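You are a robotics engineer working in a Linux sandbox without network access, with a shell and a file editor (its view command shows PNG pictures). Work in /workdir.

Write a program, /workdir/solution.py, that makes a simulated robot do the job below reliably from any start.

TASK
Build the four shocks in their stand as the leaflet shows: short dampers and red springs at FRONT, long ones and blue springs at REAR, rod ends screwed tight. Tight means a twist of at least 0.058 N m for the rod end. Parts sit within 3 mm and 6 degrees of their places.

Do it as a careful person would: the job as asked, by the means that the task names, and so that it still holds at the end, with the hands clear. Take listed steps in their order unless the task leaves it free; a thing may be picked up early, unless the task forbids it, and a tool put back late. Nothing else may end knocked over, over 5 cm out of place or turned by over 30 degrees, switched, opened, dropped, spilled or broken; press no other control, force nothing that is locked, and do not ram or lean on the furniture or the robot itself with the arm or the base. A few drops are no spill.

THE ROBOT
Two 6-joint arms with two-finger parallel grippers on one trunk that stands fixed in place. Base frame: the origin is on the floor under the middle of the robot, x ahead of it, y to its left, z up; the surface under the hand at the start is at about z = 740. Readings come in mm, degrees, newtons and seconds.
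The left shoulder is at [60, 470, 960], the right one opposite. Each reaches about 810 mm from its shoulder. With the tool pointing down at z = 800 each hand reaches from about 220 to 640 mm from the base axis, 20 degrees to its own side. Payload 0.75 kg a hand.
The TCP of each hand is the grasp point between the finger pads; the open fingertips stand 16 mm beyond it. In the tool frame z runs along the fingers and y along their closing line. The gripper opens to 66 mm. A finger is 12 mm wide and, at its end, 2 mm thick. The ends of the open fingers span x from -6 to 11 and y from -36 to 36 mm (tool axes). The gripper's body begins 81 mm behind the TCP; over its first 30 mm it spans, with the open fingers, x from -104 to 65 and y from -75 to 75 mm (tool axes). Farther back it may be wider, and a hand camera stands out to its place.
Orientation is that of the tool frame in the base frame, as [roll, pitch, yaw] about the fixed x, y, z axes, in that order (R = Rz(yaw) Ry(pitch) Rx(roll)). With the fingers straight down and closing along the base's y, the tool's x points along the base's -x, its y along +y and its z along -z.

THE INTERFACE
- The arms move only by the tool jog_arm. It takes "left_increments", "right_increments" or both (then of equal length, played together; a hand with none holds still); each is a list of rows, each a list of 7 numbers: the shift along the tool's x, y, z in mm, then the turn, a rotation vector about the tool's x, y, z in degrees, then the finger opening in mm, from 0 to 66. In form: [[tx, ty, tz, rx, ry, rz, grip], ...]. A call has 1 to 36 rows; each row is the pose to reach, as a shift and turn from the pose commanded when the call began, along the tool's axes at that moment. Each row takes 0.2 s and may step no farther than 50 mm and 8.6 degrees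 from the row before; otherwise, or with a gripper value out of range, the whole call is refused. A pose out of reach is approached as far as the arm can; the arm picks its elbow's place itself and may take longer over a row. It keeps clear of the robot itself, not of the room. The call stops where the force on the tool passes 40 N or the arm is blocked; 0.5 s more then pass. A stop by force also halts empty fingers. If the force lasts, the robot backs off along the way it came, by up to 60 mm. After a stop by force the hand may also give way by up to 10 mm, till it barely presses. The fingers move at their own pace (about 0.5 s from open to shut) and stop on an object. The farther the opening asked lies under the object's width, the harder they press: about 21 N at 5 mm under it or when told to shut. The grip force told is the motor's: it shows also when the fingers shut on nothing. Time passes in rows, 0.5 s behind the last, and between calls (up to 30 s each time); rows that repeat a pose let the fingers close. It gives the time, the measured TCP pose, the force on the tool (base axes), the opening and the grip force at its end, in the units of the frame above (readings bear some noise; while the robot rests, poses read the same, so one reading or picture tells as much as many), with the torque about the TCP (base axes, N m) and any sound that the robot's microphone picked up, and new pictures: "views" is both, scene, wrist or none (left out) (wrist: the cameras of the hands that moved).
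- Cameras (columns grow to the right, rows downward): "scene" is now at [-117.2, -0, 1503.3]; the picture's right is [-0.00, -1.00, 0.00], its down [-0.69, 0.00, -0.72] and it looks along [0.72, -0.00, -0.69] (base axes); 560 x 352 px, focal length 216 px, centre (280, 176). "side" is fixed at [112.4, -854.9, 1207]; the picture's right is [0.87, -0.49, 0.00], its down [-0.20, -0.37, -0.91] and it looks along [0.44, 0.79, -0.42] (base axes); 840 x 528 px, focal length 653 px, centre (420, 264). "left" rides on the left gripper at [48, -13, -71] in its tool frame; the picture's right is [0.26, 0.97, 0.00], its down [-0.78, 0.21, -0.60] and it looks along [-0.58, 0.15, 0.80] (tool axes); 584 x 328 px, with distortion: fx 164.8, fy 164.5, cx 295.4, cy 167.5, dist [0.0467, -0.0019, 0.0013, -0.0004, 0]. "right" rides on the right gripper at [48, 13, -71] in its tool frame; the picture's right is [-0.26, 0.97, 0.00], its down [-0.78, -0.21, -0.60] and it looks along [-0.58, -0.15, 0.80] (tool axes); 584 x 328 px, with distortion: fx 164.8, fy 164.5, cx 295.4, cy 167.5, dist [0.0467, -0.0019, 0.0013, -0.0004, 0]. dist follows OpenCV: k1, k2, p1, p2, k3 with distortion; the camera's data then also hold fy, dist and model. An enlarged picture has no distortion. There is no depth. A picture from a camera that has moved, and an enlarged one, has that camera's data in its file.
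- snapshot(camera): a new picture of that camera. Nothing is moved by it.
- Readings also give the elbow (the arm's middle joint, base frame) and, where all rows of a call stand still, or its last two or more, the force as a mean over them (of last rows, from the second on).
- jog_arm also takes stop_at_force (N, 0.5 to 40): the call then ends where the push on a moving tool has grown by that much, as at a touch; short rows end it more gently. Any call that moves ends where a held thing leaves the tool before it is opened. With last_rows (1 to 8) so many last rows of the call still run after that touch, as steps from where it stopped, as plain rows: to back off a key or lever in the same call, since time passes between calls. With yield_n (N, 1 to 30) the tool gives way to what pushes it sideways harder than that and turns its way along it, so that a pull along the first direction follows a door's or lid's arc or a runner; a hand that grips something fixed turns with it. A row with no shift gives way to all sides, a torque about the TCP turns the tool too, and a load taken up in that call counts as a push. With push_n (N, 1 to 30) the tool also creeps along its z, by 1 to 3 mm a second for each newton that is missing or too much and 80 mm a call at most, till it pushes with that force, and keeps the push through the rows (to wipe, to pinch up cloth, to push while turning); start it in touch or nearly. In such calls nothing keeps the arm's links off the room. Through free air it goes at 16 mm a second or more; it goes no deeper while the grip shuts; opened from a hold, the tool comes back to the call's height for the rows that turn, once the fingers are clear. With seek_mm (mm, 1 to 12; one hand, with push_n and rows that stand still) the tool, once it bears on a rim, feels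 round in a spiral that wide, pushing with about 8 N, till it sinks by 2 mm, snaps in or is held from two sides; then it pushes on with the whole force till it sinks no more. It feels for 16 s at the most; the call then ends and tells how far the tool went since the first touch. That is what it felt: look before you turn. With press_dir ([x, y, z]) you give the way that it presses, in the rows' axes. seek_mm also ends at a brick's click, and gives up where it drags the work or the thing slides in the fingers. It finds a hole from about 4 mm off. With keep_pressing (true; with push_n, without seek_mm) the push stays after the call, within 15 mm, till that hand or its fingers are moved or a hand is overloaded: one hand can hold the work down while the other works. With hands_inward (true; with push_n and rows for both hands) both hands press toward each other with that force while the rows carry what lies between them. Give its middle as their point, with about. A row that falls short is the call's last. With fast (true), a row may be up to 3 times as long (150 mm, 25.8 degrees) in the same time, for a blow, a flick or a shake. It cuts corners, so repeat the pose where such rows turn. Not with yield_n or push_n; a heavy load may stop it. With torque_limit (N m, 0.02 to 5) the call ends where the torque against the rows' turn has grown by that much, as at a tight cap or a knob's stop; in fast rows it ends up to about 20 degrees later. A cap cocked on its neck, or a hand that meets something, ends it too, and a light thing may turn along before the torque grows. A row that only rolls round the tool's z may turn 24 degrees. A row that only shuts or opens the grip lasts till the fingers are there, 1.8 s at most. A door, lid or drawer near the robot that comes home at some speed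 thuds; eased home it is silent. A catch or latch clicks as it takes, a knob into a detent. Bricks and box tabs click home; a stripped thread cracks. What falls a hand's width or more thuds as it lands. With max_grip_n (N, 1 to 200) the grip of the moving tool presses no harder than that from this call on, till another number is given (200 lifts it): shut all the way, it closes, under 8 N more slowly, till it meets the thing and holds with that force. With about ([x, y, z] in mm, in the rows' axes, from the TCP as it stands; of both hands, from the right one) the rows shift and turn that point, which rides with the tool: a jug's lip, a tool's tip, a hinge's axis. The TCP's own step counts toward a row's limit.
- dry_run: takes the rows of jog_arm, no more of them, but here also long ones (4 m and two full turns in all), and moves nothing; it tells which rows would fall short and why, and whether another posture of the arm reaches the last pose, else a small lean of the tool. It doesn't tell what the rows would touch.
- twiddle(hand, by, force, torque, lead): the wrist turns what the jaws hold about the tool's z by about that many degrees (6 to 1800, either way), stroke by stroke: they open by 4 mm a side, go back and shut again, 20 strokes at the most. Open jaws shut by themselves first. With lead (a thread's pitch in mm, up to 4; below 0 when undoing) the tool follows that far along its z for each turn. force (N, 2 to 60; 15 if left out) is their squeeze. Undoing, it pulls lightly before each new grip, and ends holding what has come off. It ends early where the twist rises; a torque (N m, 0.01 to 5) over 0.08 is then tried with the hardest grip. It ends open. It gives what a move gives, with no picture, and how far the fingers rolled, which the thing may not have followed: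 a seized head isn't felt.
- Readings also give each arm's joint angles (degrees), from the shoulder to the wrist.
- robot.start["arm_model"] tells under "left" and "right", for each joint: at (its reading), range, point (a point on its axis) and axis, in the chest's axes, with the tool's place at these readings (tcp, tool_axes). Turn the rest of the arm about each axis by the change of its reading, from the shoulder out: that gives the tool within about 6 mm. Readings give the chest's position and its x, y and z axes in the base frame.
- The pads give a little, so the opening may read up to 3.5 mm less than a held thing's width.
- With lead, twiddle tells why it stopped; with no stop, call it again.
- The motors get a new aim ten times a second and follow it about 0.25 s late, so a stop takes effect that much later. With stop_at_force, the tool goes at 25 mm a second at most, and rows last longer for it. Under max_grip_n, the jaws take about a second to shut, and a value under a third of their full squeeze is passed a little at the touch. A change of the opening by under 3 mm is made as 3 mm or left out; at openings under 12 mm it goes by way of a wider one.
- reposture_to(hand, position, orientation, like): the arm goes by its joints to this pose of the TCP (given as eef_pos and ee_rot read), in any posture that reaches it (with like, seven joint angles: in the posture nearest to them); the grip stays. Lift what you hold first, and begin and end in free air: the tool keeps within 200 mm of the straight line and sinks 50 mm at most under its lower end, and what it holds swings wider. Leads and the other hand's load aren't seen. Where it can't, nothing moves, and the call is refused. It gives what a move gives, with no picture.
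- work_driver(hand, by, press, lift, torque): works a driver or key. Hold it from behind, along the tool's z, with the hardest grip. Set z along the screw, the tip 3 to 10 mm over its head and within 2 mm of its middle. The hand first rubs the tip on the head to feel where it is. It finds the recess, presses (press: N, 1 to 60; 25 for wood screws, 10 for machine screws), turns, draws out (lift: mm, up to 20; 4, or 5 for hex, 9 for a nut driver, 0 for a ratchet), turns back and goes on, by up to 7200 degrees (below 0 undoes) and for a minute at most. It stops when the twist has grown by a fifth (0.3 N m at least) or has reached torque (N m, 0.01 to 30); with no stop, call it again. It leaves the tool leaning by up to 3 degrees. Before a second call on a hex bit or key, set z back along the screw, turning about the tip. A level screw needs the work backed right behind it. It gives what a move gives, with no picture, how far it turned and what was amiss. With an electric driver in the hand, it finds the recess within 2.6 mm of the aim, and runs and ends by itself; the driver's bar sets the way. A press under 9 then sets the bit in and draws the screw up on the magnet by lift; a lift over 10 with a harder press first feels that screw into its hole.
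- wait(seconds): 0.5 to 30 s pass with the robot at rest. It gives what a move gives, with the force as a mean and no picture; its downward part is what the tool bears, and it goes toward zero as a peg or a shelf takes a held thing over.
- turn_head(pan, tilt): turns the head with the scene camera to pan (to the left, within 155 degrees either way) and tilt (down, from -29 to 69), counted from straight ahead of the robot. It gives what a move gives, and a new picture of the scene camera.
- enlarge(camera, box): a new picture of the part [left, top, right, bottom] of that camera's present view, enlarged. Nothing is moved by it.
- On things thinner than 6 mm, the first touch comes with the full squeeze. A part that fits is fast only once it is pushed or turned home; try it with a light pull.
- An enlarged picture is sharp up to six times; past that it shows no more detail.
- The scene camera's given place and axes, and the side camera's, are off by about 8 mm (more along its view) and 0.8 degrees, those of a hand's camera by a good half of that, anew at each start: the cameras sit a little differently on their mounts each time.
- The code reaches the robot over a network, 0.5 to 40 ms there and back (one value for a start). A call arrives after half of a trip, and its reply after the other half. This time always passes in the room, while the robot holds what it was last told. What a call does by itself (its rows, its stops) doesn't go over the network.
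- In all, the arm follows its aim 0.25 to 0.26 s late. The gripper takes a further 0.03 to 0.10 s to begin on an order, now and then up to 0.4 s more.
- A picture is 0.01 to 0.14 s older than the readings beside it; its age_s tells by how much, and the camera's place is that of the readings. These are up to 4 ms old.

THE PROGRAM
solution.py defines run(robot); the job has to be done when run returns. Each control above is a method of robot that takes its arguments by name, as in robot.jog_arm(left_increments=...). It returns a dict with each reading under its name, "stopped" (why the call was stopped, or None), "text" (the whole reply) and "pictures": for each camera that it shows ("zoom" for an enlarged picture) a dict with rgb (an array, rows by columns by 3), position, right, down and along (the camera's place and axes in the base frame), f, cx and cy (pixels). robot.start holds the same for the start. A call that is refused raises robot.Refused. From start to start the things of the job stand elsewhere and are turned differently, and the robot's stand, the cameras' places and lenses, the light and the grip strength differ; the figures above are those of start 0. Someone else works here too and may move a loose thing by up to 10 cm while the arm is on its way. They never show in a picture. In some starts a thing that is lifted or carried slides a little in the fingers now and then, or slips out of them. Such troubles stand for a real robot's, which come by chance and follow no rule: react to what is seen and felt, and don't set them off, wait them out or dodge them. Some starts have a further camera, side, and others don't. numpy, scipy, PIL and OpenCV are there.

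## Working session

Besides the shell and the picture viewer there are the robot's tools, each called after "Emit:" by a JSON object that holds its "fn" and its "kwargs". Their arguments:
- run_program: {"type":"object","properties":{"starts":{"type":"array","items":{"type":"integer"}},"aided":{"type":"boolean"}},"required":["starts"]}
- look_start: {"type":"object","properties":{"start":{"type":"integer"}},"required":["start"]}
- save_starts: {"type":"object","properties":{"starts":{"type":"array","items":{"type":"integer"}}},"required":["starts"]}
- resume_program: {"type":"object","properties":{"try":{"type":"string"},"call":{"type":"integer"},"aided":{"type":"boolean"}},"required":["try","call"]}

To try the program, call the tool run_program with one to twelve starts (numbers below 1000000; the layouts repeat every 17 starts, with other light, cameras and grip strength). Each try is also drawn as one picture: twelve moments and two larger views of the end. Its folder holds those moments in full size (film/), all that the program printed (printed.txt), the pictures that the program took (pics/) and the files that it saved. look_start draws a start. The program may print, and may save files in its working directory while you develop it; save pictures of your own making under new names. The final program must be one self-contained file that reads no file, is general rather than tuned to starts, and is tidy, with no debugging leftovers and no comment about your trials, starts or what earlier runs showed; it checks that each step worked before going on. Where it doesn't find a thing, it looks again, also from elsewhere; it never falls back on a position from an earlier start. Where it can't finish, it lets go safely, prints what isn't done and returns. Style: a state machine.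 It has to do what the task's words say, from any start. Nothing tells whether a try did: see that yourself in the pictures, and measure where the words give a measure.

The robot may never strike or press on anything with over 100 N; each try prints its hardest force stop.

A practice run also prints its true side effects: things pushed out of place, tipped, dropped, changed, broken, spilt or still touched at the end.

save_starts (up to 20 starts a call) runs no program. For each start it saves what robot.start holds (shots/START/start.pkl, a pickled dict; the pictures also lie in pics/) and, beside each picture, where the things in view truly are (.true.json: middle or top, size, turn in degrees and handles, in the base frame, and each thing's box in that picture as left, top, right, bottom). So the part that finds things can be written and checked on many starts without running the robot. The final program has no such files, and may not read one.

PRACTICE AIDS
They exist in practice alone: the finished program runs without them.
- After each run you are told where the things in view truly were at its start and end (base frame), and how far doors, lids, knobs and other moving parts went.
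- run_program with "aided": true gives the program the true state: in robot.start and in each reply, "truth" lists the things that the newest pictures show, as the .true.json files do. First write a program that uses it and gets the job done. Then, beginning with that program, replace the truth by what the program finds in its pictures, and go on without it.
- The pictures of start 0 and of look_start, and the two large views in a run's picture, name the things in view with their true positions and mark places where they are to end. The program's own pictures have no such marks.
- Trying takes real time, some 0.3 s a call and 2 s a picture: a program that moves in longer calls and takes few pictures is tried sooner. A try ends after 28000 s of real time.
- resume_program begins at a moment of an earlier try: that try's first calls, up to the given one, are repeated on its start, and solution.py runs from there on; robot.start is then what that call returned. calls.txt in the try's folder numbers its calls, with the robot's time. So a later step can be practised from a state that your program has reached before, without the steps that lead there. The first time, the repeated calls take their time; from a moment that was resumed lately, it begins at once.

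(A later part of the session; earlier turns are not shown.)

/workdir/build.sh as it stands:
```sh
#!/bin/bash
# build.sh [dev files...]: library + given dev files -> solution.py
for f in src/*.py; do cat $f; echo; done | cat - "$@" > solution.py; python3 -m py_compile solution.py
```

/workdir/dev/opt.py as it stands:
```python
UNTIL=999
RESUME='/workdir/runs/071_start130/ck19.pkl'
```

```bash
cd /workdir && printf "UNTIL=999\n" > dev/opt.py && ./build.sh dev/hooks.py dev/opt.py && wc -l src/*.py solution.py && grep -n "class Thread" -A95 src/g_job.py
```

```text
   100 src/a_geom.py
   254 src/b_view.py
   483 src/c_arm.py
   253 src/d_parts.py
   152 src/d_sight.py
   217 src/e_bench.py
   339 src/f_plan.py
   575 src/g_job.py
  2459 solution.py
  4832 total
23:class Thread:
24-    """A rod end's way down its rod: the turn that is sure to be left (slack, in degrees) and the twist that it meets.
25-
26-    The wrist's friction and binding show as twist too, so strokes well before the end give the readings' zero, and a twist
27-    counts only where it lasts.
28-    """
29-
30-    def __init__(self, slack=360 * THREAD_TRAVEL / PITCH):
31-        self.slack, self.idle, self.twists = slack, [], []
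32-
33-    def feel(self, arm, turned):
34-        self.slack -= turned
35-        R, by_rim = arm.pose()[1], arm.gap > 10.5
36-        if self.slack > 130:
37-            self.idle.append((azimuth(R), by_rim, arm.twist()))
38-            return
39-        azimuths, grips, readings = np.reshape(self.idle, (-1, 3)).T
40-        weights = np.exp(-(wrap(azimuths - azimuth(R)) / 12) ** 2) * np.where(grips == by_rim, 1, 0.1)
41-        self.twists.append((arm.twist(3) - weights @ readings / (weights.sum() + 0.5)) / cos(leaning(R)))
42-
43-    def tight(self, arm):
44-        """Whether the twist has been met; a grip by the rim gives way before it can pass that by much."""
45-        if self.slack > 0:
46-            return len(self.twists) > 4 and np.median(self.twists[-5:]) > TIGHT + 6 * TWIST_SCATTER
47-        recent = self.twists[-10:]
48-        held = max((np.median(recent[k:k + 3]) for k in range(len(recent) - 2)), default=0.0)
49-        return held > TIGHT + TWIST_SCATTER * (1 if arm.gap > 10.5 and self.slack < -35 else 2)
50-
51-
52-class Job:
53-    """The state machine: each state is a method that returns the next state."""
54-
55-    def __init__(self, robot):
56-        self.robot, self.bench = robot, Bench()
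57-        self.arms = [Arm(robot, "right"), Arm(robot, "left")]
58-        self.sketches, self.failed = [], []
59-        self.hop, self.askew = None, [False] * len(SLOT_PLACES)
60-        self.hops = self.troubles = self.lost = self.searches = 0
61-        self.threads = [Thread() for _ in SLOT_PLACES]
62-
63-    def run(self, state):
64-        while state:
65-            try:
66-                state = state()
67-            except (Trouble, self.robot.Refused, ValueError) as trouble:
68-                note("TROUBLE", state.__name__, trouble)
69-                print(f"Trouble in {state.__name__}: {trouble}.")
70-                self.troubles += 1
71-                state = self.recover if self.troubles < MOST_TROUBLES + 5 else self.give_up if state != self.give_up else None
72-        self.report()
73-
74-    # --- getting about
75-
76-    def other(self, arm):
77-        return self.arms[arm is self.arms[0]]
78-
79-    def ceiling(self):
80-        return 168.0 if self.bench.stand is None else self.bench.obstacles().ceiling()
81-
82-    def planner(self):
83-        return Planner(self.arms, self.bench, self.failed, 2.0 * self.searches)
84-
85-    def travel(self, arm, p, R, grip=None):
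86-        """Goes up, over everything, and ends at this pose or straight over it."""
87-        ceiling = self.ceiling()
88-        arm.rise(ceiling)
89-        near(arm.berth(self.other(arm), arm.over(p, R, ceiling), R))
90-        arm.swing(arm.over(p, R, ceiling), R, ceiling, Obstacles([], self.bench.leaflet), grip)
91-
92-    def go_to(self, arm, station, grip=None):
93-        p, R = station_pose(arm, station)
94-        if norm(arm.pose()[0] - p) > 20:
95-            self.travel(arm, p, R, grip)
96-
97-    def park(self, arm):
98-        self.go_to(arm, LOOKOUTS[0], 0)
99-
100-    def park_both(self):
101-        """Parks the arms, first the one whose way keeps farther from the other."""
102-        for arm in sorted(self.arms, key=lambda arm: -arm.berth(self.other(arm), *station_pose(arm, LOOKOUTS[0]))):
103-            self.park(arm)
104-
105-    def watch(self, arm, point):
106-        """Sends the other hand to where its camera sees the point from the side; returns the hands that see it."""
107-        watcher, obstacles = self.other(arm), self.bench.obstacles()
108-        distance, facing = (a.ravel() for a in np.meshgrid([150.0, 200.0, 260.0], SPINS))
109-        R = attitude(facing, 35)
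110-        p = np.r_[point[:2], max(self.ceiling() + 18, 175)] - distance[:, None] * heading(facing)
111-        cost = posture_cost(watcher, p, R) + ((np.abs(wrap(facing - azimuth(arm.pose()[1]))) - 90) / 15) ** 2 + distance / 30
112-        busy = cKDTree(arm.body(arm.q))
113-        for k in np.flatnonzero(cost < NEVER):
114-            hand, camera = gripper_points(66) @ R[k].T + p[k], p[k] + R[k] @ watcher.camera_seat[0]
115-            ray = point + 8 * Z + np.arange(28, norm(camera - point), 6)[:, None] * unit(camera - point)
116-            room = busy.query(np.r_[hand, watcher.links(watcher.joints(p[k], R[k]))])[0].min()
117-            cost[k] += NEVER * (room < 70 or obstacles.clearance(hand) < 10)
118-            cost[k] += 20 * ramp(room, 110, 70) + 30 * ramp(obstacles.clearance(ray), 8, 0)
```

```bash
cd /workdir && sed -n 118,575p src/g_job.py
```

```text
            cost[k] += 20 * ramp(room, 110, 70) + 30 * ramp(obstacles.clearance(ray), 8, 0)
        for k in np.argsort(cost)[:min((cost < NEVER).sum(), 16)]:
            if watcher.berth(arm, p[k], R[k]) > 55:
                note("watch", facing[k], distance[k], cost[k], cost[k] - cost.min())
                self.travel(watcher, p[k], R[k], 66)
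                return [arm, watcher]
        return [arm]

    # --- measuring

    def close_up(self, arm, points, margin, *shown):
        """An enlarged view of these points, with the parts that may confuse it hidden."""
        view = arm.zoom(arm.look(), points, margin)
        p, R = self.other(arm).pose()
        outlines = [finger @ R.T + p for finger in finger_points(self.other(arm).gap)]
        outlines += [piece for part in self.bench.loose + self.bench.mounted() if part not in shown for piece in part.hull()]
        return view.masked([piece for piece in outlines if view.inside(view.project(piece)).any()])

    def sight(self, arm, part):
        """Measures a resting part from close by."""
        view = self.close_up(arm, part.ends(), 24, part)
        middle, before = part.at(part.middle), part.R
        twins = {seen: copy.copy(part) for seen in [view] + [view.shaded()] * (part.shape.colour == "black")}
        score, share, twin = max(((*self.bench.refine([seen], twin, 12.0), twin) for seen, twin in twins.items()),
                                 key=lambda find: find[0] + 2 * find[1])
        same_looks = twin.R @ rot_z(np.arange(0, 360, 1 if part.round else 180))
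        part.p, part.R = twin.p, max(same_looks, key=lambda R: np.sum(R * before))
        note("sight", score, share, part.at(part.middle) - middle, rotvec(part.R @ before.T))
        keep("sight", view, part.detail(), part.p, part.R)
        return score > 0.5 and share > 0.45

    def gauge(self, eyes, entry):
        """Measures how the part sits in the hand, against the stand or cup that it is to meet at entry."""
        arm, part, slot = self.hop.arm, self.hop.part, self.hop.slot
        shock = [] if slot is None else self.bench.shocks[slot]
        guide = [] if slot is None else {"damper": STAND, "rod end": [CUP_EDGES]}.get(part.kind, [])
        guide_p, guide_R = (shock[-1].p, shock[-1].R) if shock else self.bench.stand
        p, R = arm.pose()
        points = [entry, p + R @ part.seat[0], p + R @ PAD]
        if guide:
            points.append(guide_p + (np.sign(SLOT_PLACES[slot]) * 50 * guide_R[:, 1] if guide == STAND else 4 * Z))
        views = [self.close_up(eye, points, 14, *shock) for eye in eyes]
        p, R = arm.pose()
        part.p, part.R = p + R @ part.seat[0], R @ part.seat[1]
        for view in views if guide else []:
            ray = unit(guide_p - view.p)
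            across = unit(np.cross(Z, ray))
            frame = np.array([across, np.cross(ray, across), ray]).T
            doubt = [2, 2, 0.3, 0.01, 0.01, 0.01]
            seen, _, share = fit([view.masked(part.hull(), 2)], guide, guide_p, guide_R, doubt, frame=frame)
            view.p = view.p - (seen - guide_p) * (share > 0.3)
            note(" guide", share, (seen - guide_p) @ frame)
            keep("guide", view, guide[-1], guide_p, guide_R)
        if guide == STAND:
            views = [view.masked([piece @ guide_R.T + guide_p for piece in STAND[2].pieces], 0.3) for view in views]
        shape, pads = part.detail(held=True), p + R @ PAD
        cants = [-12, 0, 12] if part.kind == "rod end" else [0]
        turns = [rot(R @ [cant, pivoted, 0]) for pivoted in range(-24, 25, 6) for cant in cants]
        slides = [-14, 0, 14, 28] if part.kind == "damper" and arm.gap < 5 else [0]
        poses = [(pads + turn @ (part.at(slide) - pads), turn @ part.R) for turn in turns for slide in slides]
        shifts, doubt = spread(8, 1.0, (R[:, 0], R[:, 2])), [3, 3, 3, 5, 5, 0.1 if part.round else 8]
        yaws = [-20, -7, 7, 20] if part.kind == "damper" else [0]
        found_p, found_R, _, share = locate(views, shape, poses, shifts, doubt, part.waist, yaws)
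        note("gauge", _, share, found_p - part.p, rotvec(found_R @ part.R.T))
        for view in views: keep("held", view, shape, found_p, found_R)
        if share < 0.5:
            raise Trouble(f"the {part} does not show between the fingers")
        part.p, part.R, part.seat = found_p, found_R, (R.T @ (found_p - p), R.T @ found_R)

    def hooked(self):
        """Whether the held rod end has taken to its thread: lifted a little, it then brings the shock along."""
        arm, shock = self.hop.arm, self.bench.shocks[self.hop.slot]
        cup, (p, R) = shock[-1], arm.pose()
        arm.move(p + 9 * Z, R, step=3.0, free=False)
        view = self.close_up(arm, [cup.p, cup.at(cup.height + 9)], 16, *shock)
        shifts = np.concatenate([spread(3, 1.0) + z * Z for z in range(-1, 11)])
        seen, _, _, share = locate([view], cup.detail(), [(cup.p, cup.R)], shifts, [2, 2, 3, 3, 3, 0.1], cup.middle)
        note("hooked", share, seen - cup.p, arm.pose()[0] - p)
        keep("hooked", view, cup.detail(), seen, cup.R)
        arm.move(p, R, step=3.0, free=False)
        return share > 0.4 and seen[2] > cup.p[2] + 2.5

    # --- states

    def calibrate(self):
        """Fits each arm's model to where its camera finds itself over the mat's grid."""
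        for arm in self.arms:
            arm.anchor(arm.joints(np.array([300, -arm.mirror * 330, 280.0]), attitude(0, 0)))
        for arm in self.arms:
            arm.calibration[12:15] = self.arms[0].calibration[12:15]
            for station in CALIBRATION_POSES:
                self.travel(arm, *station_pose(arm, station))
                view = arm.look(9.0 if not arm.sightings else 4.5 if len(arm.sightings) < 3 else 3.0)
                if view.errors is not None:
                    arm.sightings.append((arm.q, view.p, view.R, view.errors))
                    self.sketches.append(view)
                    arm.calibrate()
            note("calibrated", len(arm.sightings), arm.calibration[:6], arm.calibration[12:15])
            if len(arm.sightings) < len(CALIBRATION_POSES) / 2:
                raise Trouble(f"the mat's grid does not show to the {arm.side} camera")
            self.park(arm)
        self.bench.deck = [Slab(np.mean([arm.calibration[12:15] for arm in self.arms], 0), 0, (190, 620), 96)]
        return self.search

    def survey(self):
        """Checks that the parts are still where they were."""
        self.park_both()
        changed = self.bench.lacking() > self.lost or self.bench.gone([arm.look() for arm in self.arms])
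        return self.search if changed else self.choose

    def search(self):
        """Looks from more and more places, other ones at each repeat, for the parts that are not accounted for."""
        bench, views = self.bench, []
        for lookout, least in zip(LOOKOUTS + self.searches * LOOKOUT_SHIFT, (0.8, 0.7, 0.55, 0.55, 0.48)):
            for arm in self.arms:
                self.go_to(arm, lookout, 0)
            views += [arm.panorama() for arm in self.arms]
            if bench.stand is None:
                bench.find_stand(views)
                if bench.stand is None:
                    continue
                bench.find_table(views + self.sketches)
                self.sketches = []
            bench.find_boards(views)
            note("gone", [str(part) for part in bench.gone(views)])
            bench.forget(bench.gone(views))
            bench.find_mounted(views)
            while bench.lacking() and bench.find_parts(views, least):
                pass
            if not bench.lacking():
                break
        note("search", len(views), [(str(part), count) for part, count in bench.missing()])
        shot(self, views)
        self.lost = bench.lacking()
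        self.park_both()
        return self.choose

    def choose(self):
        """Takes up the leaflet's steps in their order."""
        bench = self.bench
        checkpoint(self)
        self.hops += 1
        if all(bench.tight) or self.hops > MOST_HOPS or self.troubles > MOST_TROUBLES:
            return self.finish
        slack = [slot for slot, shock in enumerate(bench.shocks) if len(shock) == len(KINDS) and not bench.tight[slot]]
        if slack:
            self.hop = self.planner().turning(slack[0])
            note("HOP turn", self.hops, describe(self.hop))
            return self.inspect
        self.hop = bench.stand and self.planner().next_hop(KINDS[min(map(len, bench.shocks))])
        if self.hop:
            note("HOP", self.hops, describe(self.hop))
            self.searches = 0
            return self.pick
        self.searches += 1
        bench.forget_loose()
        return self.search if self.searches < 3 else self.finish

    def pick(self):
        """Goes over the part, measures it and comes down to it."""
        hop, bench = self.hop, self.bench
        arm, part, waist, opening = hop.arm, hop.part, hop.waist(), hop.opening()
        (p, R), access, expected = hop.grasp_pose(), self.planner().access(hop), part.R
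        hover = (np.concatenate(part.hull())[:, 2].max() - part.at(waist)[2] + 24) * Z
        steeply = part.upright() and part.height > 50 and leaning(R) > 30
        self.park(self.other(arm))
        if steeply:
            steep = attitude(azimuth(R), 25)
            self.travel(arm, p + arm.lengths[2] * (steep - R)[:, 2] * [1, 1, 0], steep, opening)
        else:
            self.travel(arm, p, R, opening)
            arm.move(p + hover, R)
        if not self.sight(arm, part):
            bench.forget_loose()
            raise Trouble(f"the {part} is not where it was")
        (planned_p, planned_R), (p, R) = (p, R), hop.grasp_pose()
        if norm(p - planned_p) > 8 or norm(rotvec(part.R @ expected.T)) > 14:
            self.failed.append((part.at(part.middle), planned_R))
            return self.choose
        if self.planner().access(hop) > access + 5:
            return self.choose
        if steeply:
            self.travel(arm, p, R)
            arm.look()
        arm.settle(p + 0.6 * hover, R, 2.0, 2)
        error = arm.settle(p, R, 0.9, 4)
        note("reach", error)
        if error > 3.5:
            bench.forget_loose()
            raise Trouble(f"something is in the way of the {part}")
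        return self.push if isinstance(hop, Nudge) else self.grip

    def push(self):
        """Pushes the part out into the open; the search then finds how it has come to lie."""
        arm, way, (p, R) = self.hop.arm, self.hop.way(), self.hop.grasp_pose()
        self.bench.loose.remove(self.hop.part)
        arm.move(p + (NUDGE + 4) * way, R, step=4.0, free=False)
        arm.move(p + (NUDGE - 2) * way + 3 * Z, R, free=False)
        arm.rise(self.ceiling())
        return self.survey

    def grip(self):
        """Shuts the fingers on the part and checks by their gap that they have it."""
        hop, bench = self.hop, self.bench
        arm, part, waist, (p, R) = hop.arm, hop.part, hop.waist(), hop.arm.pose()
        gap, by_faces = arm.squeeze(0), abs(hop.grasp[0, 1]) > 0.7
        gaps = [part.gaps]
        if part.kind == "rod end":
            gaps = [(5.5, 14.6), (21, 25.5)] if hop.pinch else [(5.5, 10.5) if by_faces else (11, 14.6)]
        for _ in range(2):
            if part.kind == "rod end" and 13.1 < gap < 15.5:    # wedged across the corners of its rim
                note("wedged", gap)
                arm.squeeze(gap + 5)
                gap = arm.squeeze(0)
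        note("grip", gap)
        bench.loose.remove(part)
        if not any(low < gap < high for low, high in gaps):
            arm.squeeze(hop.opening())
            raise Trouble(f"the fingers did not close on the {part}")
        arm.held, part.seat = part, ((part.at(waist) - p) @ R * [1, 0, 1] - waist * hop.grasp[2], hop.grasp.T)
        return self.carry

    def carry(self):
        """Takes the part over its goal; a rod end is held lightly, as a hard grip on its round rim can shoot it out."""
        arm, part, goal = self.hop.arm, self.hop.part, self.hop.goal
        R, axis = goal.R @ self.hop.grasp, part.seat[1][:, 2]
        arm.limit_grip(LIGHT_GRIP if part.kind == "rod end" else FULL_GRIP)
        self.travel(arm, goal.p - R @ part.seat[0], R)
        arm.limit_grip(FULL_GRIP)
        note("carried", arm.gap)
        if arm.gap < EMPTY:
            raise Trouble(f"the {part} has left the fingers")
        if part.kind == "damper" and arm.gap < 5 and dot(PAD - part.seat[0], axis) < part.neck:    # it hangs by its rod now
            part.seat = PAD - (part.height - 5) * axis, part.seat[1]
            return self.carry
        return self.place if goal.upright() and not self.hop.pinch else self.lay_down

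    def lay_down(self):
        """Lays the part on the mat; the search then finds how it has come to lie."""
        arm, part, goal = self.hop.arm, self.hop.part, self.hop.goal
        waist = self.hop.waist()
        R, point = goal.R @ self.hop.grasp, part.seat[0] + waist * part.seat[1][:, 2]
        depth = arm.lower(point, goal.at(waist), R, 1.0)
        note("laid", depth)
        self.let_go(arm, self.hop.opening())
        return self.survey

    def place(self):
        """Lowers the part upright onto the mat, into its slot, or onto its shock."""
        arm, part, goal, slot = self.hop.arm, self.hop.part, self.hop.goal, self.hop.slot
        # Height over the goal at which the part meets what takes it, and the least and most that it has to go on from there.
        height, least, most = (0.0, -2.0, 1.5) if slot is None else {
            "damper": (TAB, 12.0, 15.7), "spring": (part.neck - 34, part.neck - 39, part.neck - 36),
            "cup": (20.0, 10.5, 12.0), "rod end": (6.2, 0.5, 4.5)}[part.kind]
        entry, eyes, lead = goal.p + height * Z, None, 0.0
        hover = (44 if part.kind == "spring" and slot is not None else 18) * Z
        R = goal.R @ self.hop.grasp
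        for _ in range(6):
            arm.move(entry + hover - R @ part.seat[0], R)
            eyes = eyes or self.watch(arm, entry)
            for _ in range(2):
                self.gauge(eyes, entry)
                R = turn_between(part.R[:, 2], Z) @ arm.pose()[1]
                if part.kind == "damper":
                    R = rot_z(wrap(azimuth(goal.R) - azimuth(R @ part.seat[1]), 180)) @ R
                else:
                    R = min(rot_z(np.array([0.0, -8, 8, -16, 16])) @ R,
                            key=lambda R: posture_cost(arm, entry + hover - R @ part.seat[0], R) >= NEVER)
                if norm(rotvec(R @ arm.pose()[1].T)) < 7:
                    break
                arm.move(entry + hover - R @ part.seat[0], R)
            if posture_cost(arm, goal.p - R @ part.seat[0], R) >= NEVER:
                raise Trouble(f"the {part} has slid too far in the fingers")
            depth = arm.lower(part.seat[0], entry, R, min(most, 21), lead)
            lead -= 0.6 * np.clip(dot(arm.spot(part.seat[0]) - entry, heading(arm.q[0])), -5, 3)
            if part.kind == "damper" and 0.8 < depth < least:
                depth = arm.coax(part.seat[0], entry, R, most)
            if most > 21 and depth > 19:
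                arm.move(entry - most * Z - R @ part.seat[0], R, free=False)
                depth = (entry - arm.spot(part.seat[0]))[2]
            note("depth", depth, traced())
            for eye in eyes[1:]: keep("down", eye.zoom(eye.look(1.01), [entry, entry + 15 * Z], 15))
            if slot is not None and part.kind == "rod end":
                if least < depth < most or self.hooked():
                    return self.start_thread
            elif depth > least:
                return self.release
        raise Trouble(f"the {part} does not go home")

    def let_go(self, arm, opening):
        """Opens as wide as there is room for, which frees a fingertip that has caught between coils, and lifts the hand."""
        arm.relax()
        (p, R), obstacles, openings = arm.pose(), self.bench.obstacles(arm.held), opening + np.array([0, 4, 8, 12])
        room = np.array([obstacles.room(p[None], R[None], gap, min(arm.held.floor(), STAND_TOP))[0] for gap in openings])
        arm.squeeze(openings[room >= min(room[0], 2.0)].max())
        note("open", arm.gap)
        arm.held = None
        arm.rise(self.ceiling())

    def release(self):
        """Opens the fingers and measures how the part has come to stand."""
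        bench, (arm, part, _, goal, slot) = self.bench, self.hop[1:6]
        part.p, part.R = goal.p, goal.R
        bench.loose.append(part)
        self.let_go(arm, part.opening)
        shock = [] if slot is None else bench.shocks[slot]
        views = [self.close_up(eye, part.ends(), 16, part, *shock) for eye in self.arms if norm(eye.pose()[0] - part.p) < 350]
        shifts = np.concatenate([spread(3, 1.0) + z * Z for z in range(-2, 12)])
        doubt = [2, 2, 3, 3, 3, 20 if part.kind == "rod end" else 0.1]
        p, R, score, share = locate(views, part.detail(), [(part.p, part.R)], shifts, doubt, part.middle)
        offset = p + part.middle * R[:, 2] - part.at(part.middle)
        note("check", score, share, offset, rotvec(R @ part.R.T))
        for view in views: keep("check", view, part.detail(), p, R)
        if score < 0.35 or share < 0.4:
            bench.loose.remove(part)
        elif slot is None:
            part.p = part.p + offset * [1, 1, 0]
        elif offset[2] > 2.0:
            part.p = part.p + offset
        elif slot in bench.wanting(part):
            bench.loose.remove(part)
            shock.append(part)
        return self.survey

    def start_thread(self):
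        """Gives the rod end its first turn, in the grip that brought it."""
        arm, part, grasp, goal, slot = self.hop[1:6]
        arm.relax()
        self.park(self.other(arm))
        eye, pad = goal.at(part.waist + THREAD_TRAVEL), part.seat[0] + part.waist * part.seat[1][:, 2]
        R = arm.pose()[1]
        arm.glide(arm.cone(eye - 5 * Z, pad, R, wrap(azimuth(goal.R @ grasp) - azimuth(R)) - STROKE), dwell=1, free=False)
        self.threads[slot] = Thread(Thread().slack - wrap(azimuth(R) - azimuth(arm.pose()[1])))
        offset = arm.spot(pad) - eye
        note("first", offset, arm.gap)
        if offset[2] < -2.7 and not self.hooked():
            raise Trouble("the rod end has slipped off the rod")
        part.p, part.R = goal.p + THREAD_TRAVEL * Z, rot_z(azimuth(arm.pose()[1]))
        self.bench.shocks[slot].append(part)
        arm.squeeze(part.opening)
        arm.held = None
        return self.screw

    def screw(self):
        """Turns the rod end stroke by stroke, the hand swinging round the rod, till it is tight."""
        arm, part, grasp, goal, slot = self.hop[1:6]
        thread, last, lean = self.threads[slot], azimuth(goal.R @ grasp) - STROKE, leaning(goal.R @ grasp)
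        now = last - 15 + (azimuth(part.R) - last + 15) % 90
        self.park(self.other(arm))
        for stroke in range(48):
            eye, start = part.at(part.waist), now + 92 if now < last + 6 else now + 2
            R = attitude(start, lean)
            if norm(arm.spot(PAD) - eye) > 15:
                self.travel(arm, eye - R @ PAD, R, part.opening)
                arm.move(eye + 20 * Z - R @ PAD, R)
            else:
                arm.glide(arm.cone(eye, PAD, attitude(now, lean), start - now), dwell=2)
            error = arm.settle(eye - R @ PAD, R, 1.8, 3)
            if arm.squeeze(0) < 4:
                raise Trouble("the rod end is not between the fingers")
            gap = arm.gap
            now, height = start - 2, max(part.p[2] - goal.p[2], 0.0)
            path = arm.cone(goal.at(part.waist + height - 4), PAD, R, last - start)
            for facing in arm.turn(path, 1 if thread.slack < 800 else 3, goal.p):
                thread.feel(arm, wrap(now - facing))
                now -= wrap(now - facing)
                if thread.tight(arm):
                    break
            self.bench.tight[slot] = thread.tight(arm)
            stroked(arm, start, now, error, gap, self.bench.tight[slot])
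            part.p = goal.at(height - PITCH * (start - 2 - now) / 360)
            arm.squeeze(part.opening)
            if self.bench.tight[slot]:
                break
        note("screwed", stroke, thread.slack, " ".join("%d" % round(100 * t) for t in thread.twists), strokes())
        arm.relax()
        return self.inspect

    def inspect(self):
        """Measures the rod end on its rod: it has to be down on its cup, to have met the twist there, and to stand upright."""
        bench, (arm, part, grasp, goal, slot) = self.bench, self.hop[1:6]
        R = rot_z(-STROKE / 2) @ goal.R @ grasp
        self.travel(arm, goal.at(part.waist) - R @ PAD, R, 40)
        eyes, foot, spins = self.watch(arm, goal.p), bench.slot(slot), part.rests()[0][1]
        points = [goal.p - 12 * Z, goal.at(part.height + THREAD_TRAVEL)]
        offset = None
        for margin, reach in ((12, 2.0), (12, 2.0), (32, 5.0)):
            self.robot.wait(seconds=8.0 if offset is not None else 2.0)
            views = [self.close_up(eye, points, margin, *bench.shocks[slot]) for eye in eyes]
            shifts = np.concatenate([spread(reach, 0.3 * reach + 0.4) + z * Z for z in range(-1, 8)])
            tilts = rot(spread(12.1 * (reach > 2), 4.0))
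            poses = [(foot + tilt @ (goal.p - foot), tilt @ spin) for tilt in tilts for spin in spins]
            p, R, score, share = locate(views, part.shape, poses, shifts, [2, 2, 3, 2, 2, 15], 12)
            offset = p + 12 * R[:, 2] - goal.at(12)
            note("seated", score, share, offset, angle(R[:, 2], Z))
            for view in views: keep("seated", view, part.shape, p, R)
            if score > 0.75 and share > 0.6 and norm(offset[:2]) < 2:
                break
        if score < 0.45:
            bench.forget([part])
            return self.survey
        part.p, part.R = goal.p + offset, rot_z(azimuth(R))
        cup = bench.shocks[slot][-2]
        views = [view.masked(part.moved(p, R).hull()) for view in views]
        poses = [(p - cup.height * R[:, 2], R)]
        cup_p, cup_R, score, _ = locate(views, CUP_EDGES, poses, spread(7, 1.0), [2, 2, 1, 3, 3, 0.1], cup.middle)
        note("cupoff", score, norm((cup.moved(cup_p, cup_R).at(cup.height) - p)[:2]))
        self.askew[slot] = score > 0.6 and norm((cup.moved(cup_p, cup_R).at(cup.height) - p)[:2]) > 3
        bench.tight[slot] &= offset[2] < 1.1 and norm(offset) < 3
        self.threads[slot] = Thread(min(self.threads[slot].slack - STROKE, 360 * (offset[2] + 0.3) / PITCH))
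        self.troubles += 2 * (not bench.tight[slot])
        return self.survey if bench.tight[slot] or self.troubles > MOST_TROUBLES else self.screw

    def recover(self):
        """Frees the hands after trouble: what they still hold goes back onto the mat."""
        if self.hop:
            place = self.hop.goal if self.hop.arm.held else self.hop.part
            self.failed.append((place.at(place.middle), place.R @ self.hop.grasp))
        for arm in self.arms:
            if not arm.held or arm.gap < EMPTY:
                arm.held = None
                arm.squeeze(max(arm.grip, arm.gap + 12 * (arm.gap < 30)))
            arm.limit_grip(FULL_GRIP)
            arm.regain()
        for arm in self.arms:
            if arm.held:
                self.park(self.other(arm))
                self.hop = self.planner().put_away(arm)
                note("HOP away", describe(self.hop))
                return self.carry
        return self.survey if self.bench.deck else self.calibrate

    def give_up(self):
        """Lets down what the hands still hold where it is, and lifts them clear."""
        for arm in self.arms:
            if arm.held:
                arm.touch_down()
                arm.held = None
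                arm.squeeze(arm.gap + 12)
            arm.rise(self.ceiling())
        return None

    def finish(self):
        self.park_both()
        return None

    def report(self):
        for index, shock in enumerate(self.bench.shocks):
            lacking = KINDS[len(shock):] or ["tightening"] * (not self.bench.tight[index])
            if lacking:
                print(f"Not done: shock {index + 1} from the front lacks its {', '.join(lacking)}.")
            if self.askew[index]:
                print(f"Not done: the cup of shock {index + 1} from the front is jammed off its seat.")


def run(robot):
    job = Job(robot)
    job.run(job.calibrate)
```

```bash
cd /workdir && sed -n 1,22p src/g_job.py && cat final.py && cat dev/head.txt && ls runs | tail -30
```

```text
# ---------------------------------------------------------------- the job

# Hand poses as x, distance to the hand's own side, z, azimuth and lean.
CALIBRATION_POSES = [(330, 330, 200, 20, 0), (330, 330, 185, -60, 0), (330, 330, 185, 100, 0), (300, 80, 185, 55, 0),
                     (400, 50, 185, 50, 35), (380, 150, 185, 85, 30), (400, 300, 185, -15, 30), (430, 420, 185, 10, 25),
                     (400, 420, 185, 10, -20), (520, 100, 185, 40, 20)]
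LOOKOUTS = np.array([(190, 280, 430, 8, 26), (270, 170, 380, 5, 8), (400, 430, 370, 45, 25), (300, 250, 380, 0, -20),
                     (440, 150, 330, 15, 22)])
LOOKOUT_SHIFT = np.array([(20, 60, -20, -15, -13), (90, -10, -20, 10, 8), (60, 20, -20, 20, -5), (30, -50, -10, 10, 0),
                          (40, 60, -10, -10, 0)])
TIGHT, TWIST_SCATTER = 0.058, 0.015    # N m
PITCH, THREAD_TRAVEL = 0.7, 4.29
MOST_HOPS, MOST_TROUBLES = 90, 20


def station_pose(arm, station):
    x, y, z, facing, lean = station
    return np.array([x, -arm.mirror * y, z], float), attitude(arm.mirror * facing, lean)


"""Builds the tidy solution.py from src/ by leaving out the development hooks."""
import ast, glob, re, builtins
text = ''.join(open(f).read().strip('\n') + '\n\n\n' for f in sorted(glob.glob('/workdir/src/*.py'))).rstrip('\n') + '\n'
hook = re.compile(r'^\s*(for [^:]*(\[1:\])?: )?(note|keep|trace|twisted|stroked|near|shot|checkpoint)\(')
text = ''.join(line for line in text.splitlines(True) if not hook.match(line))
for a, b in [('            error = arm.settle(eye - R @ PAD, R, 1.8, 3)', '            arm.settle(eye - R @ PAD, R, 1.8, 3)'),
             ('            gap = arm.gap\n            now, height', '            now, height'),
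             ('for stroke in range(48)', 'for _ in range(48)'),
             ('middle, before = part.at(part.middle), part.R', 'before = part.R'),
             ('depth = arm.lower(point, goal.at(waist), R, 1.0)', 'arm.lower(point, goal.at(waist), R, 1.0)')]:
    assert text.count(a) == 1, a
    text = text.replace(a, b)
text = open('/workdir/dev/head.txt').read() + text
tree = ast.parse(text)
for f in ast.walk(tree):
    if isinstance(f, ast.FunctionDef):
        names = [n for n in ast.walk(f) if isinstance(n, ast.Name)]
        unused = {n.id for n in names if isinstance(n.ctx, ast.Store)} | {a.arg for a in f.args.args}
        unused -= {n.id for n in names if isinstance(n.ctx, ast.Load)} | {'_', 'self'}
        if unused: print('unused in', f.name, unused)
names = [n for n in ast.walk(tree) if isinstance(n, ast.Name)]
defined = {n.id for n in names if isinstance(n.ctx, ast.Store)} | set(dir(builtins))
for n in ast.walk(tree):
    if isinstance(n, (ast.FunctionDef, ast.ClassDef, ast.ExceptHandler)): defined.add(n.name)
    if isinstance(n, ast.arg): defined.add(n.arg)
    if isinstance(n, ast.alias): defined.add(n.asname or n.name)
print('undefined', {n.id for n in names} - defined)
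used = {n.id for n in names if isinstance(n.ctx, ast.Load)} | {n.attr for n in ast.walk(tree) if isinstance(n, ast.Attribute) and isinstance(n.ctx, ast.Load)}
print('never used', sorted(n for n in (defined - set(dir(builtins)) | {n.attr for n in ast.walk(tree) if isinstance(n, ast.Attribute)}) if n and n not in used))
print('lines', text.count('\n'), 'longest', max(map(len, text.split('\n'))), 'over 130:', sum(len(l) > 130 for l in text.split('\n')), 'over 120:', sum(len(l) > 120 for l in text.split('\n')))
open('/workdir/solution.py', 'w').write(text)
"""Builds the four shocks in their stand: dampers, springs, cups and rod ends, in the leaflet's order.

The hand cameras find themselves over the mat's grid, which calibrates the soft arms, and find the parts by fitting
their outlines. A planner picks the hand and grasp for each part; the state machine in Job carries that out, checks
each step by picture, finger gap, depth or twist, and takes stock anew after any trouble.
"""
071_start134
071_start135
072_start130
073_start130
074_start130
075_start130
076_start130
077_start130
078_start144
078_start145
078_start146
078_start147
078_start148
078_start149
078_start150
078_start151
079_start136
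079_start137
079_start138
079_start139
079_start140
079_start141
079_start142
079_start143
080_start141
081_start141
082_start130
083_start130
084_start130
085_start130
```

```bash
cd /workdir && cat dev/t85.py && ls dev && cat dev/t82.py 2>/dev/null | head -60 && cat runs/085_start130/printed.txt | cut -c1-200 | tail -50
```

```text
def things(side,p):
    t=DEV['robot'].snapshot(camera=side).get('truth') or []
    T={x['name'].split()[-1][0]:x for x in t if norm(np.array(x['centre'][:2])-p[:2])<15 and x['centre'][2]>800}
    return ' '.join('%s%d/%d/%d'%(k,T[k]['centre'][2],T[k]['yaw'],T[k]['tilt']) for k in 'ecsd' if k in T)
def _choose2(self):
    for slot,ways in ((3,(35,-35)),(2,(-35,35))):
        self.hop=hop=self.planner().turning(slot); arm=hop.arm; cup=self.bench.shocks[slot][-2]; point=cup.at(6.5)
        R0=hop.goal.R@hop.grasp; a=azimuth(R0)-45; lean=leaning(R0); R=attitude(a,lean)
        note('HOP',describe(hop))
        self.travel(arm,point-R@PAD,R,38); arm.look(); arm.move(point+35*Z-R@PAD,R); arm.look(); arm.settle(point-R@PAD,R,0.8,4)
        note('T before',things(arm.side,point),'%.3f'%arm.twist(5))
        for shut in (38,0):
            arm.settle(point-R@PAD,R,0.8,4); arm.squeeze(shut); now=a
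            for way in ways:
                path=arm.cone(point-1*Z*(shut==0),PAD,attitude(now,lean),way); now+=way; out=[]
                poses=[arm.forward(q) for q,_ in arm.leading(path,0)[0]]
                for p,Rr in poses:
                    arm.send([(arm.inverse(p,Rr),shut)])
                    out.append('%.0f:%.2f'%(azimuth(arm.pose()[1]),arm.twist(5))+(' '+things(arm.side,point) if not shut else ''))
                note('T',shut,arm.gap,way,(' | ' if shut else '\nT    ').join(['']+out))
        arm.squeeze(38); note('T after',things(arm.side,point)); arm.rise(self.ceiling())
    self.park_both()
Job.choose=_choose2
common.py
head.txt
hooks.py
ops.py
opt.py
peek.py
t1.py
t10.py
t11.py
t12.py
t13.py
t14.py
t15.py
t16.py
t17.py
t18.py
t19.py
t2.py
t20.py
t3.py
t4.py
t5.py
t5b.py
t6.py
t7.py
t70.py
t71.py
t77.py
t8.py
t80.py
t81.py
t82.py
t83.py
t85.py
t9.py
def tru(robot,side,p):
    t=robot.snapshot(camera=side).get('truth') or []
    t=[x for x in t if norm(np.array(x['centre'][:2])-p[:2])<15 and x['centre'][2]>800]
    return ' '.join('%s%d/%d/%d'%(x['name'].split()[-1][0],x['centre'][2],x['yaw'],x['tilt']) for x in sorted(t,key=lambda x:-x['centre'][2]))
_feel=Thread.feel
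def _fl(self,arm,turned):
    _feel(self,arm,turned)
    if self.slack<110:
        note('T','%.0f'%(2206-self.slack),'az %.0f'%azimuth(arm.pose()[1]),'g',arm.gap,'tw %.3f'%arm.twist(7),'net %.2f'%(self.twists[-1] if self.twists else 0),tru(DEV['robot'],arm.side,DEV['job'].hop.goal.p))
Thread.feel=_fl
Thread.tight=lambda self,arm: self.slack<-200 or len(self.twists)>3 and min(self.twists[-3:])>0.24
Not done: shock 1 from the front lacks its rod end.
Not done: shock 2 from the front lacks its rod end.
hops 18 calls 1906 185 s cpu 2 mem 141 [] [] []
```

```bash
cd /workdir && cat dev/hooks.py && grep -n "def cone" -A70 src/c_arm.py
```

```text
import pickle,time,os,sys,traceback,zlib
np.set_printoptions(precision=1,suppress=True,linewidth=200)
NOTES=[]; PICS={}; TRACE=[]; STROKES=[]; DEV={}
def _f(x):
    if isinstance(x,(float,np.floating)): return '%.2f'%x if abs(x)<1 else '%.1f'%x
    if isinstance(x,np.ndarray): return '('+','.join('%.1f'%v for v in x.ravel())+')'
    return str(x)
def note(*a):
    NOTES.append(' '.join(map(_f,a))); open('notes.txt','a').write(NOTES[-1]+'\n')
def trace(x): TRACE.append(x)
def traced():
    t=[x for x in TRACE if x[2]<2.5][:1]+TRACE[-1:]; n=len(TRACE); TRACE.clear(); return '%d:'%n+''.join(map(_f,t))
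def roll(A): return np.array(A.reply[A.side+'_wrist_torque'])@A.forward(A.q)[1][:,2]
TW=[]
def twisted(A,t):
    if len(t)>1: TW.append('['+'/'.join('%d'%round(100*x) for x in t)+']')
    elif DEV.get('lastn')!=DEV['robot'].n: TW.append('%d'%round(100*t[0]))
    DEV['lastn']=DEV['robot'].n
def stroked(A,start,now,error,gap,stopped): STROKES.append('%.0f>%.0f e%.1f g%.1f/%.1f t%s%s'%(start,now,error,gap,A.gap,','.join(TW),' MET' if stopped else '')); TW.clear()
def near(d):
    if d<75: note('NEAR',d,[x.name for x in traceback.extract_stack()[-6:-2]])
def strokes():
    t='\n   '+' | '.join(STROKES); STROKES.clear(); return t
def dump(v):
    return dict(v.__dict__,rgb=cv2.imencode('.jpg',np.clip(v.rgb,0,255).astype(np.uint8),[1,96,cv2.IMWRITE_JPEG_SAMPLING_FACTOR,cv2.IMWRITE_JPEG_SAMPLING_FACTOR_444])[1],blocked=cv2.imencode('.png',(v.blocked>127).astype(np.uint8))[1],maps={})
def keep(name,v,shape=None,p=None,R=None):
    PICS['%d h%d %s'%(len(PICS),DEV['job'].hops,name)]=(dump(v),None if shape is None else outline(v,shape,p,R)[0]@R.T+p,(p,R))
def shot(job,views):
    for v in views: keep('pano',v)
    note('  parts',' '.join('%s%s(%d,%d,%d)'%(short(p),'' if p.upright() else '_',*p.at(p.height/2)) for p in job.bench.loose))
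def short(p):
    c={'damper':'d','spring':'s','cup':'c','rod end':'e'}[p.kind]; return c.upper() if p.long else c
def describe(h):
    f=lambda R:'%d/%d'%(round(azimuth(R)),round(atan2(-R[2,0],-R[2,2])))
    return '%s%s(%d,%d) %s %s>%s%s c%.0f @%d'%(short(h.part),'' if h.part.upright() else '_',*h.part.at(h.part.waist)[:2],h.arm.side[0].upper()+'N'*isinstance(h,Nudge)+('P%d%+d'%(h.pinch,h.aside) if h.pinch else ''),f(h.part.R@h.grasp),f(h.goal.R@h.grasp),'#%d'%h.slot if h.slot is not None else '(%d,%d)'%tuple(h.goal.at(h.goal.waist)[:2])+'_'*(not h.goal.upright()),h.cost,DEV['robot'].n)
class Count:
    def __init__(s,robot,n=0): s.r=robot; s.n=n; s.start=robot.start; s.Refused=robot.Refused
    def __getattr__(s,k):
        f=getattr(s.__dict__['r'],k)
        def g(**a):
            s.n+=1; r=f(**a)
            if r.get('stopped'): note('STOPPED',s.n,str(r['stopped'])[:150],[x.name for x in traceback.extract_stack()[-7:-1]])
            for l in r.get('text','').split('\n'):
                if l.lower().startswith(('sound','heard')) or 'sound' in l.split(':')[0]: note('SOUND',s.n,l[:100],[x.name for x in traceback.extract_stack()[-5:-1]])
            return r
        return g
def checkpoint(job):
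    robot=DEV['robot']
    class Pk(pickle.Pickler):
        def persistent_id(s,o): return 'robot' if o is robot else o.__name__ if isinstance(o,type) and globals().get(o.__name__) is o and o.__module__==Count.__module__ else None
    for A in job.arms: A.reply={k:v for k,v in A.reply.items() if k!='pictures'}
    with open('ck%d.pkl'%(job.hops+1),'wb') as f: Pk(f).dump((robot.n,job))
def restore(path,robot):
    class Up(pickle.Unpickler):
        def persistent_load(s,k): return robot if k=='robot' else globals()[k]
    robot.n,obj=Up(open(path,'rb')).load()
    if not hasattr(obj,"askew"): obj.askew=[False]*4
    if not hasattr(obj,"threads"): obj.threads=[Thread() for _ in range(4)]
    for A in obj.arms: A.force=getattr(A,'force',200.0)
    return obj
RESUME=None; UNTIL=999
_choose=Job.choose
def _ch(self):
    if self.hops>=UNTIL: checkpoint(self); return self.finish
    return _choose(self)
_ch.__name__='choose'; Job.choose=_ch
def run(robot):
    robot=DEV['robot']=Count(robot); t=time.time()
    try:
        job=DEV['job']=restore(RESUME,robot) if RESUME else Job(robot)
        job.run(job.choose if RESUME else job.calibrate)
    except Exception: note('CRASH',traceback.format_exc()[-700:])
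    finally:
        pickle.dump((PICS,DEV.get('tw',[])),open('log.pkl','wb'))
        print('hops',DEV['job'].hops,'calls',robot.n,'%.0f s cpu %.0f mem %d'%(time.time()-t,time.process_time(),__import__('resource').getrusage(0).ru_maxrss/1024),[n[8:90] for n in NOTES if n.startswith('TROUBLE')][:6],[n[:110] for n in NOTES if n.startswith(('STOPPED','SOUND'))][:4],[n for n in NOTES if n.startswith('CRASH')])
325:    def cone(self, point, pad, R, turn):
326-        """Postures, as far as the arm reaches, that turn the tool from R round the upright with the pad on the point."""
327-        attitudes = rot_z(np.linspace(0, turn, int(abs(turn) / 7) + 2)[1:]) @ R
328-        postures = (self.joints(point - turned @ pad, turned) for turned in attitudes)
329-        return list(itertools.takewhile(lambda q: self.margin(q) > 0, postures)) or [self.q]
330-
331-    def twist(self, readings=0):
332-        """The torque (N m) against a turn round the tool's z: as last read, or the mean with so many more readings."""
333-        torques = [self.reply[self.side + "_wrist_torque"]]
334-        for _ in range(readings):
335-            self.squeeze(self.grip, 1)
336-            torques.append(self.reply[self.side + "_wrist_torque"])
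337-        twisted(self, [-dot(torque, self.forward(self.q)[1][:, 2]) for torque in torques])
338-        return -dot(np.mean(torques, 0), self.forward(self.q)[1][:, 2])
339-
340-    def turn(self, path, rows, point):
341-        """Turns what the fingers hold along the path, so many rows at a time; yields the hand's azimuth after each piece.
342-
343-        Between the pieces the commands are steered so that the pads keep to the upright through the point.
344-        """
345-        poses, bias = [self.forward(q) for q, _ in self.leading(path, 0)[0]], np.zeros(3)
346-        for k in range(0, len(poses), rows):
347-            self.send([(self.inverse(p + bias, R), 0) for p, R in poses[k:k + rows]])
348-            bias = np.clip(bias + 0.6 * (point - self.spot(PAD)) * [1, 1, 0], -7, 7)
349-            yield azimuth(self.pose()[1])
350-
351-    def bulk(self):
352-        """Points over the hand and what it holds, in the tool's frame."""
353-        return np.concatenate([gripper_points(self.gap)] + ([self.held.in_hand()] if self.held else []))
354-
355-    def body(self, q):
356-        """Points over the links, the hand and what it holds, in the world."""
357-        p, R = self.model_pose(q, self.calibration)
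358-        return np.r_[self.bulk() @ R.T + p, self.links(q)]
359-
360-    def berth(self, other, p, R):
361-        """How near this arm comes to the other one on its way to that pose."""
362-        busy = cKDTree(other.body(other.q))
363-        return min(busy.query(self.body(q))[0].min() for q in self.sweep(self.q, self.joints(p, R))[::-2])
364-
365-    def over(self, p, R, ceiling):
366-        """The place straight over p at which the hand and what it holds clear the ceiling."""
367-        return p + max(ceiling - p[2] - (self.bulk() @ R[2]).min(), 0) * Z
368-
369-    def rise(self, ceiling):
370-        p, R = self.pose()
371-        if self.over(p, R, ceiling)[2] > p[2] + 4:
372-            self.move(self.over(p, R, ceiling), R)
373-
374-    def swing(self, p, R, ceiling, walls, grip=None):
375-        """Goes to a pose by the joints, with the shoulder raised wherever the way would dip under the ceiling or meet a wall."""
376-        path, bulk = np.array(self.sweep(self.q, self.joints(p, R))), self.bulk()
377-        raised = np.zeros(len(path))
378-        for k, q in enumerate(path[:-1]):
379-            spare = min(20, 7 * (k + 1), 7 * (len(path) - 1 - k))
380-            while raised[k] < 40:
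381-                place, axes = self.model_pose(q - raised[k] * np.eye(6)[1], self.calibration)
382-                points = bulk @ axes.T + place
383-                if points[:, 2].min() > ceiling + spare - 3 and walls.clearance(points) > spare / 2:
384-                    break
385-                raised[k] += 1
386-        apart = np.abs(np.subtract.outer(*[np.arange(len(path))] * 2))
387-        path[:-1, 1] -= (raised - 3 * apart).max(1)[:-1]
388-        self.glide(list(path), grip)
389-
390-    def move(self, p, R, grip=None, step=25.0, free=True):
391-        self.glide(self.line([(p, R)], step), grip, free=free)
392-
393-    def settle(self, p, R, within=0.4, tries=6, point=np.zeros(3), weights=(1, 1, 0.5)):
394-        """Corrects the pose until that point of the tool is within so many mm of its place."""
395-        for attempt in range(tries + 1):
```

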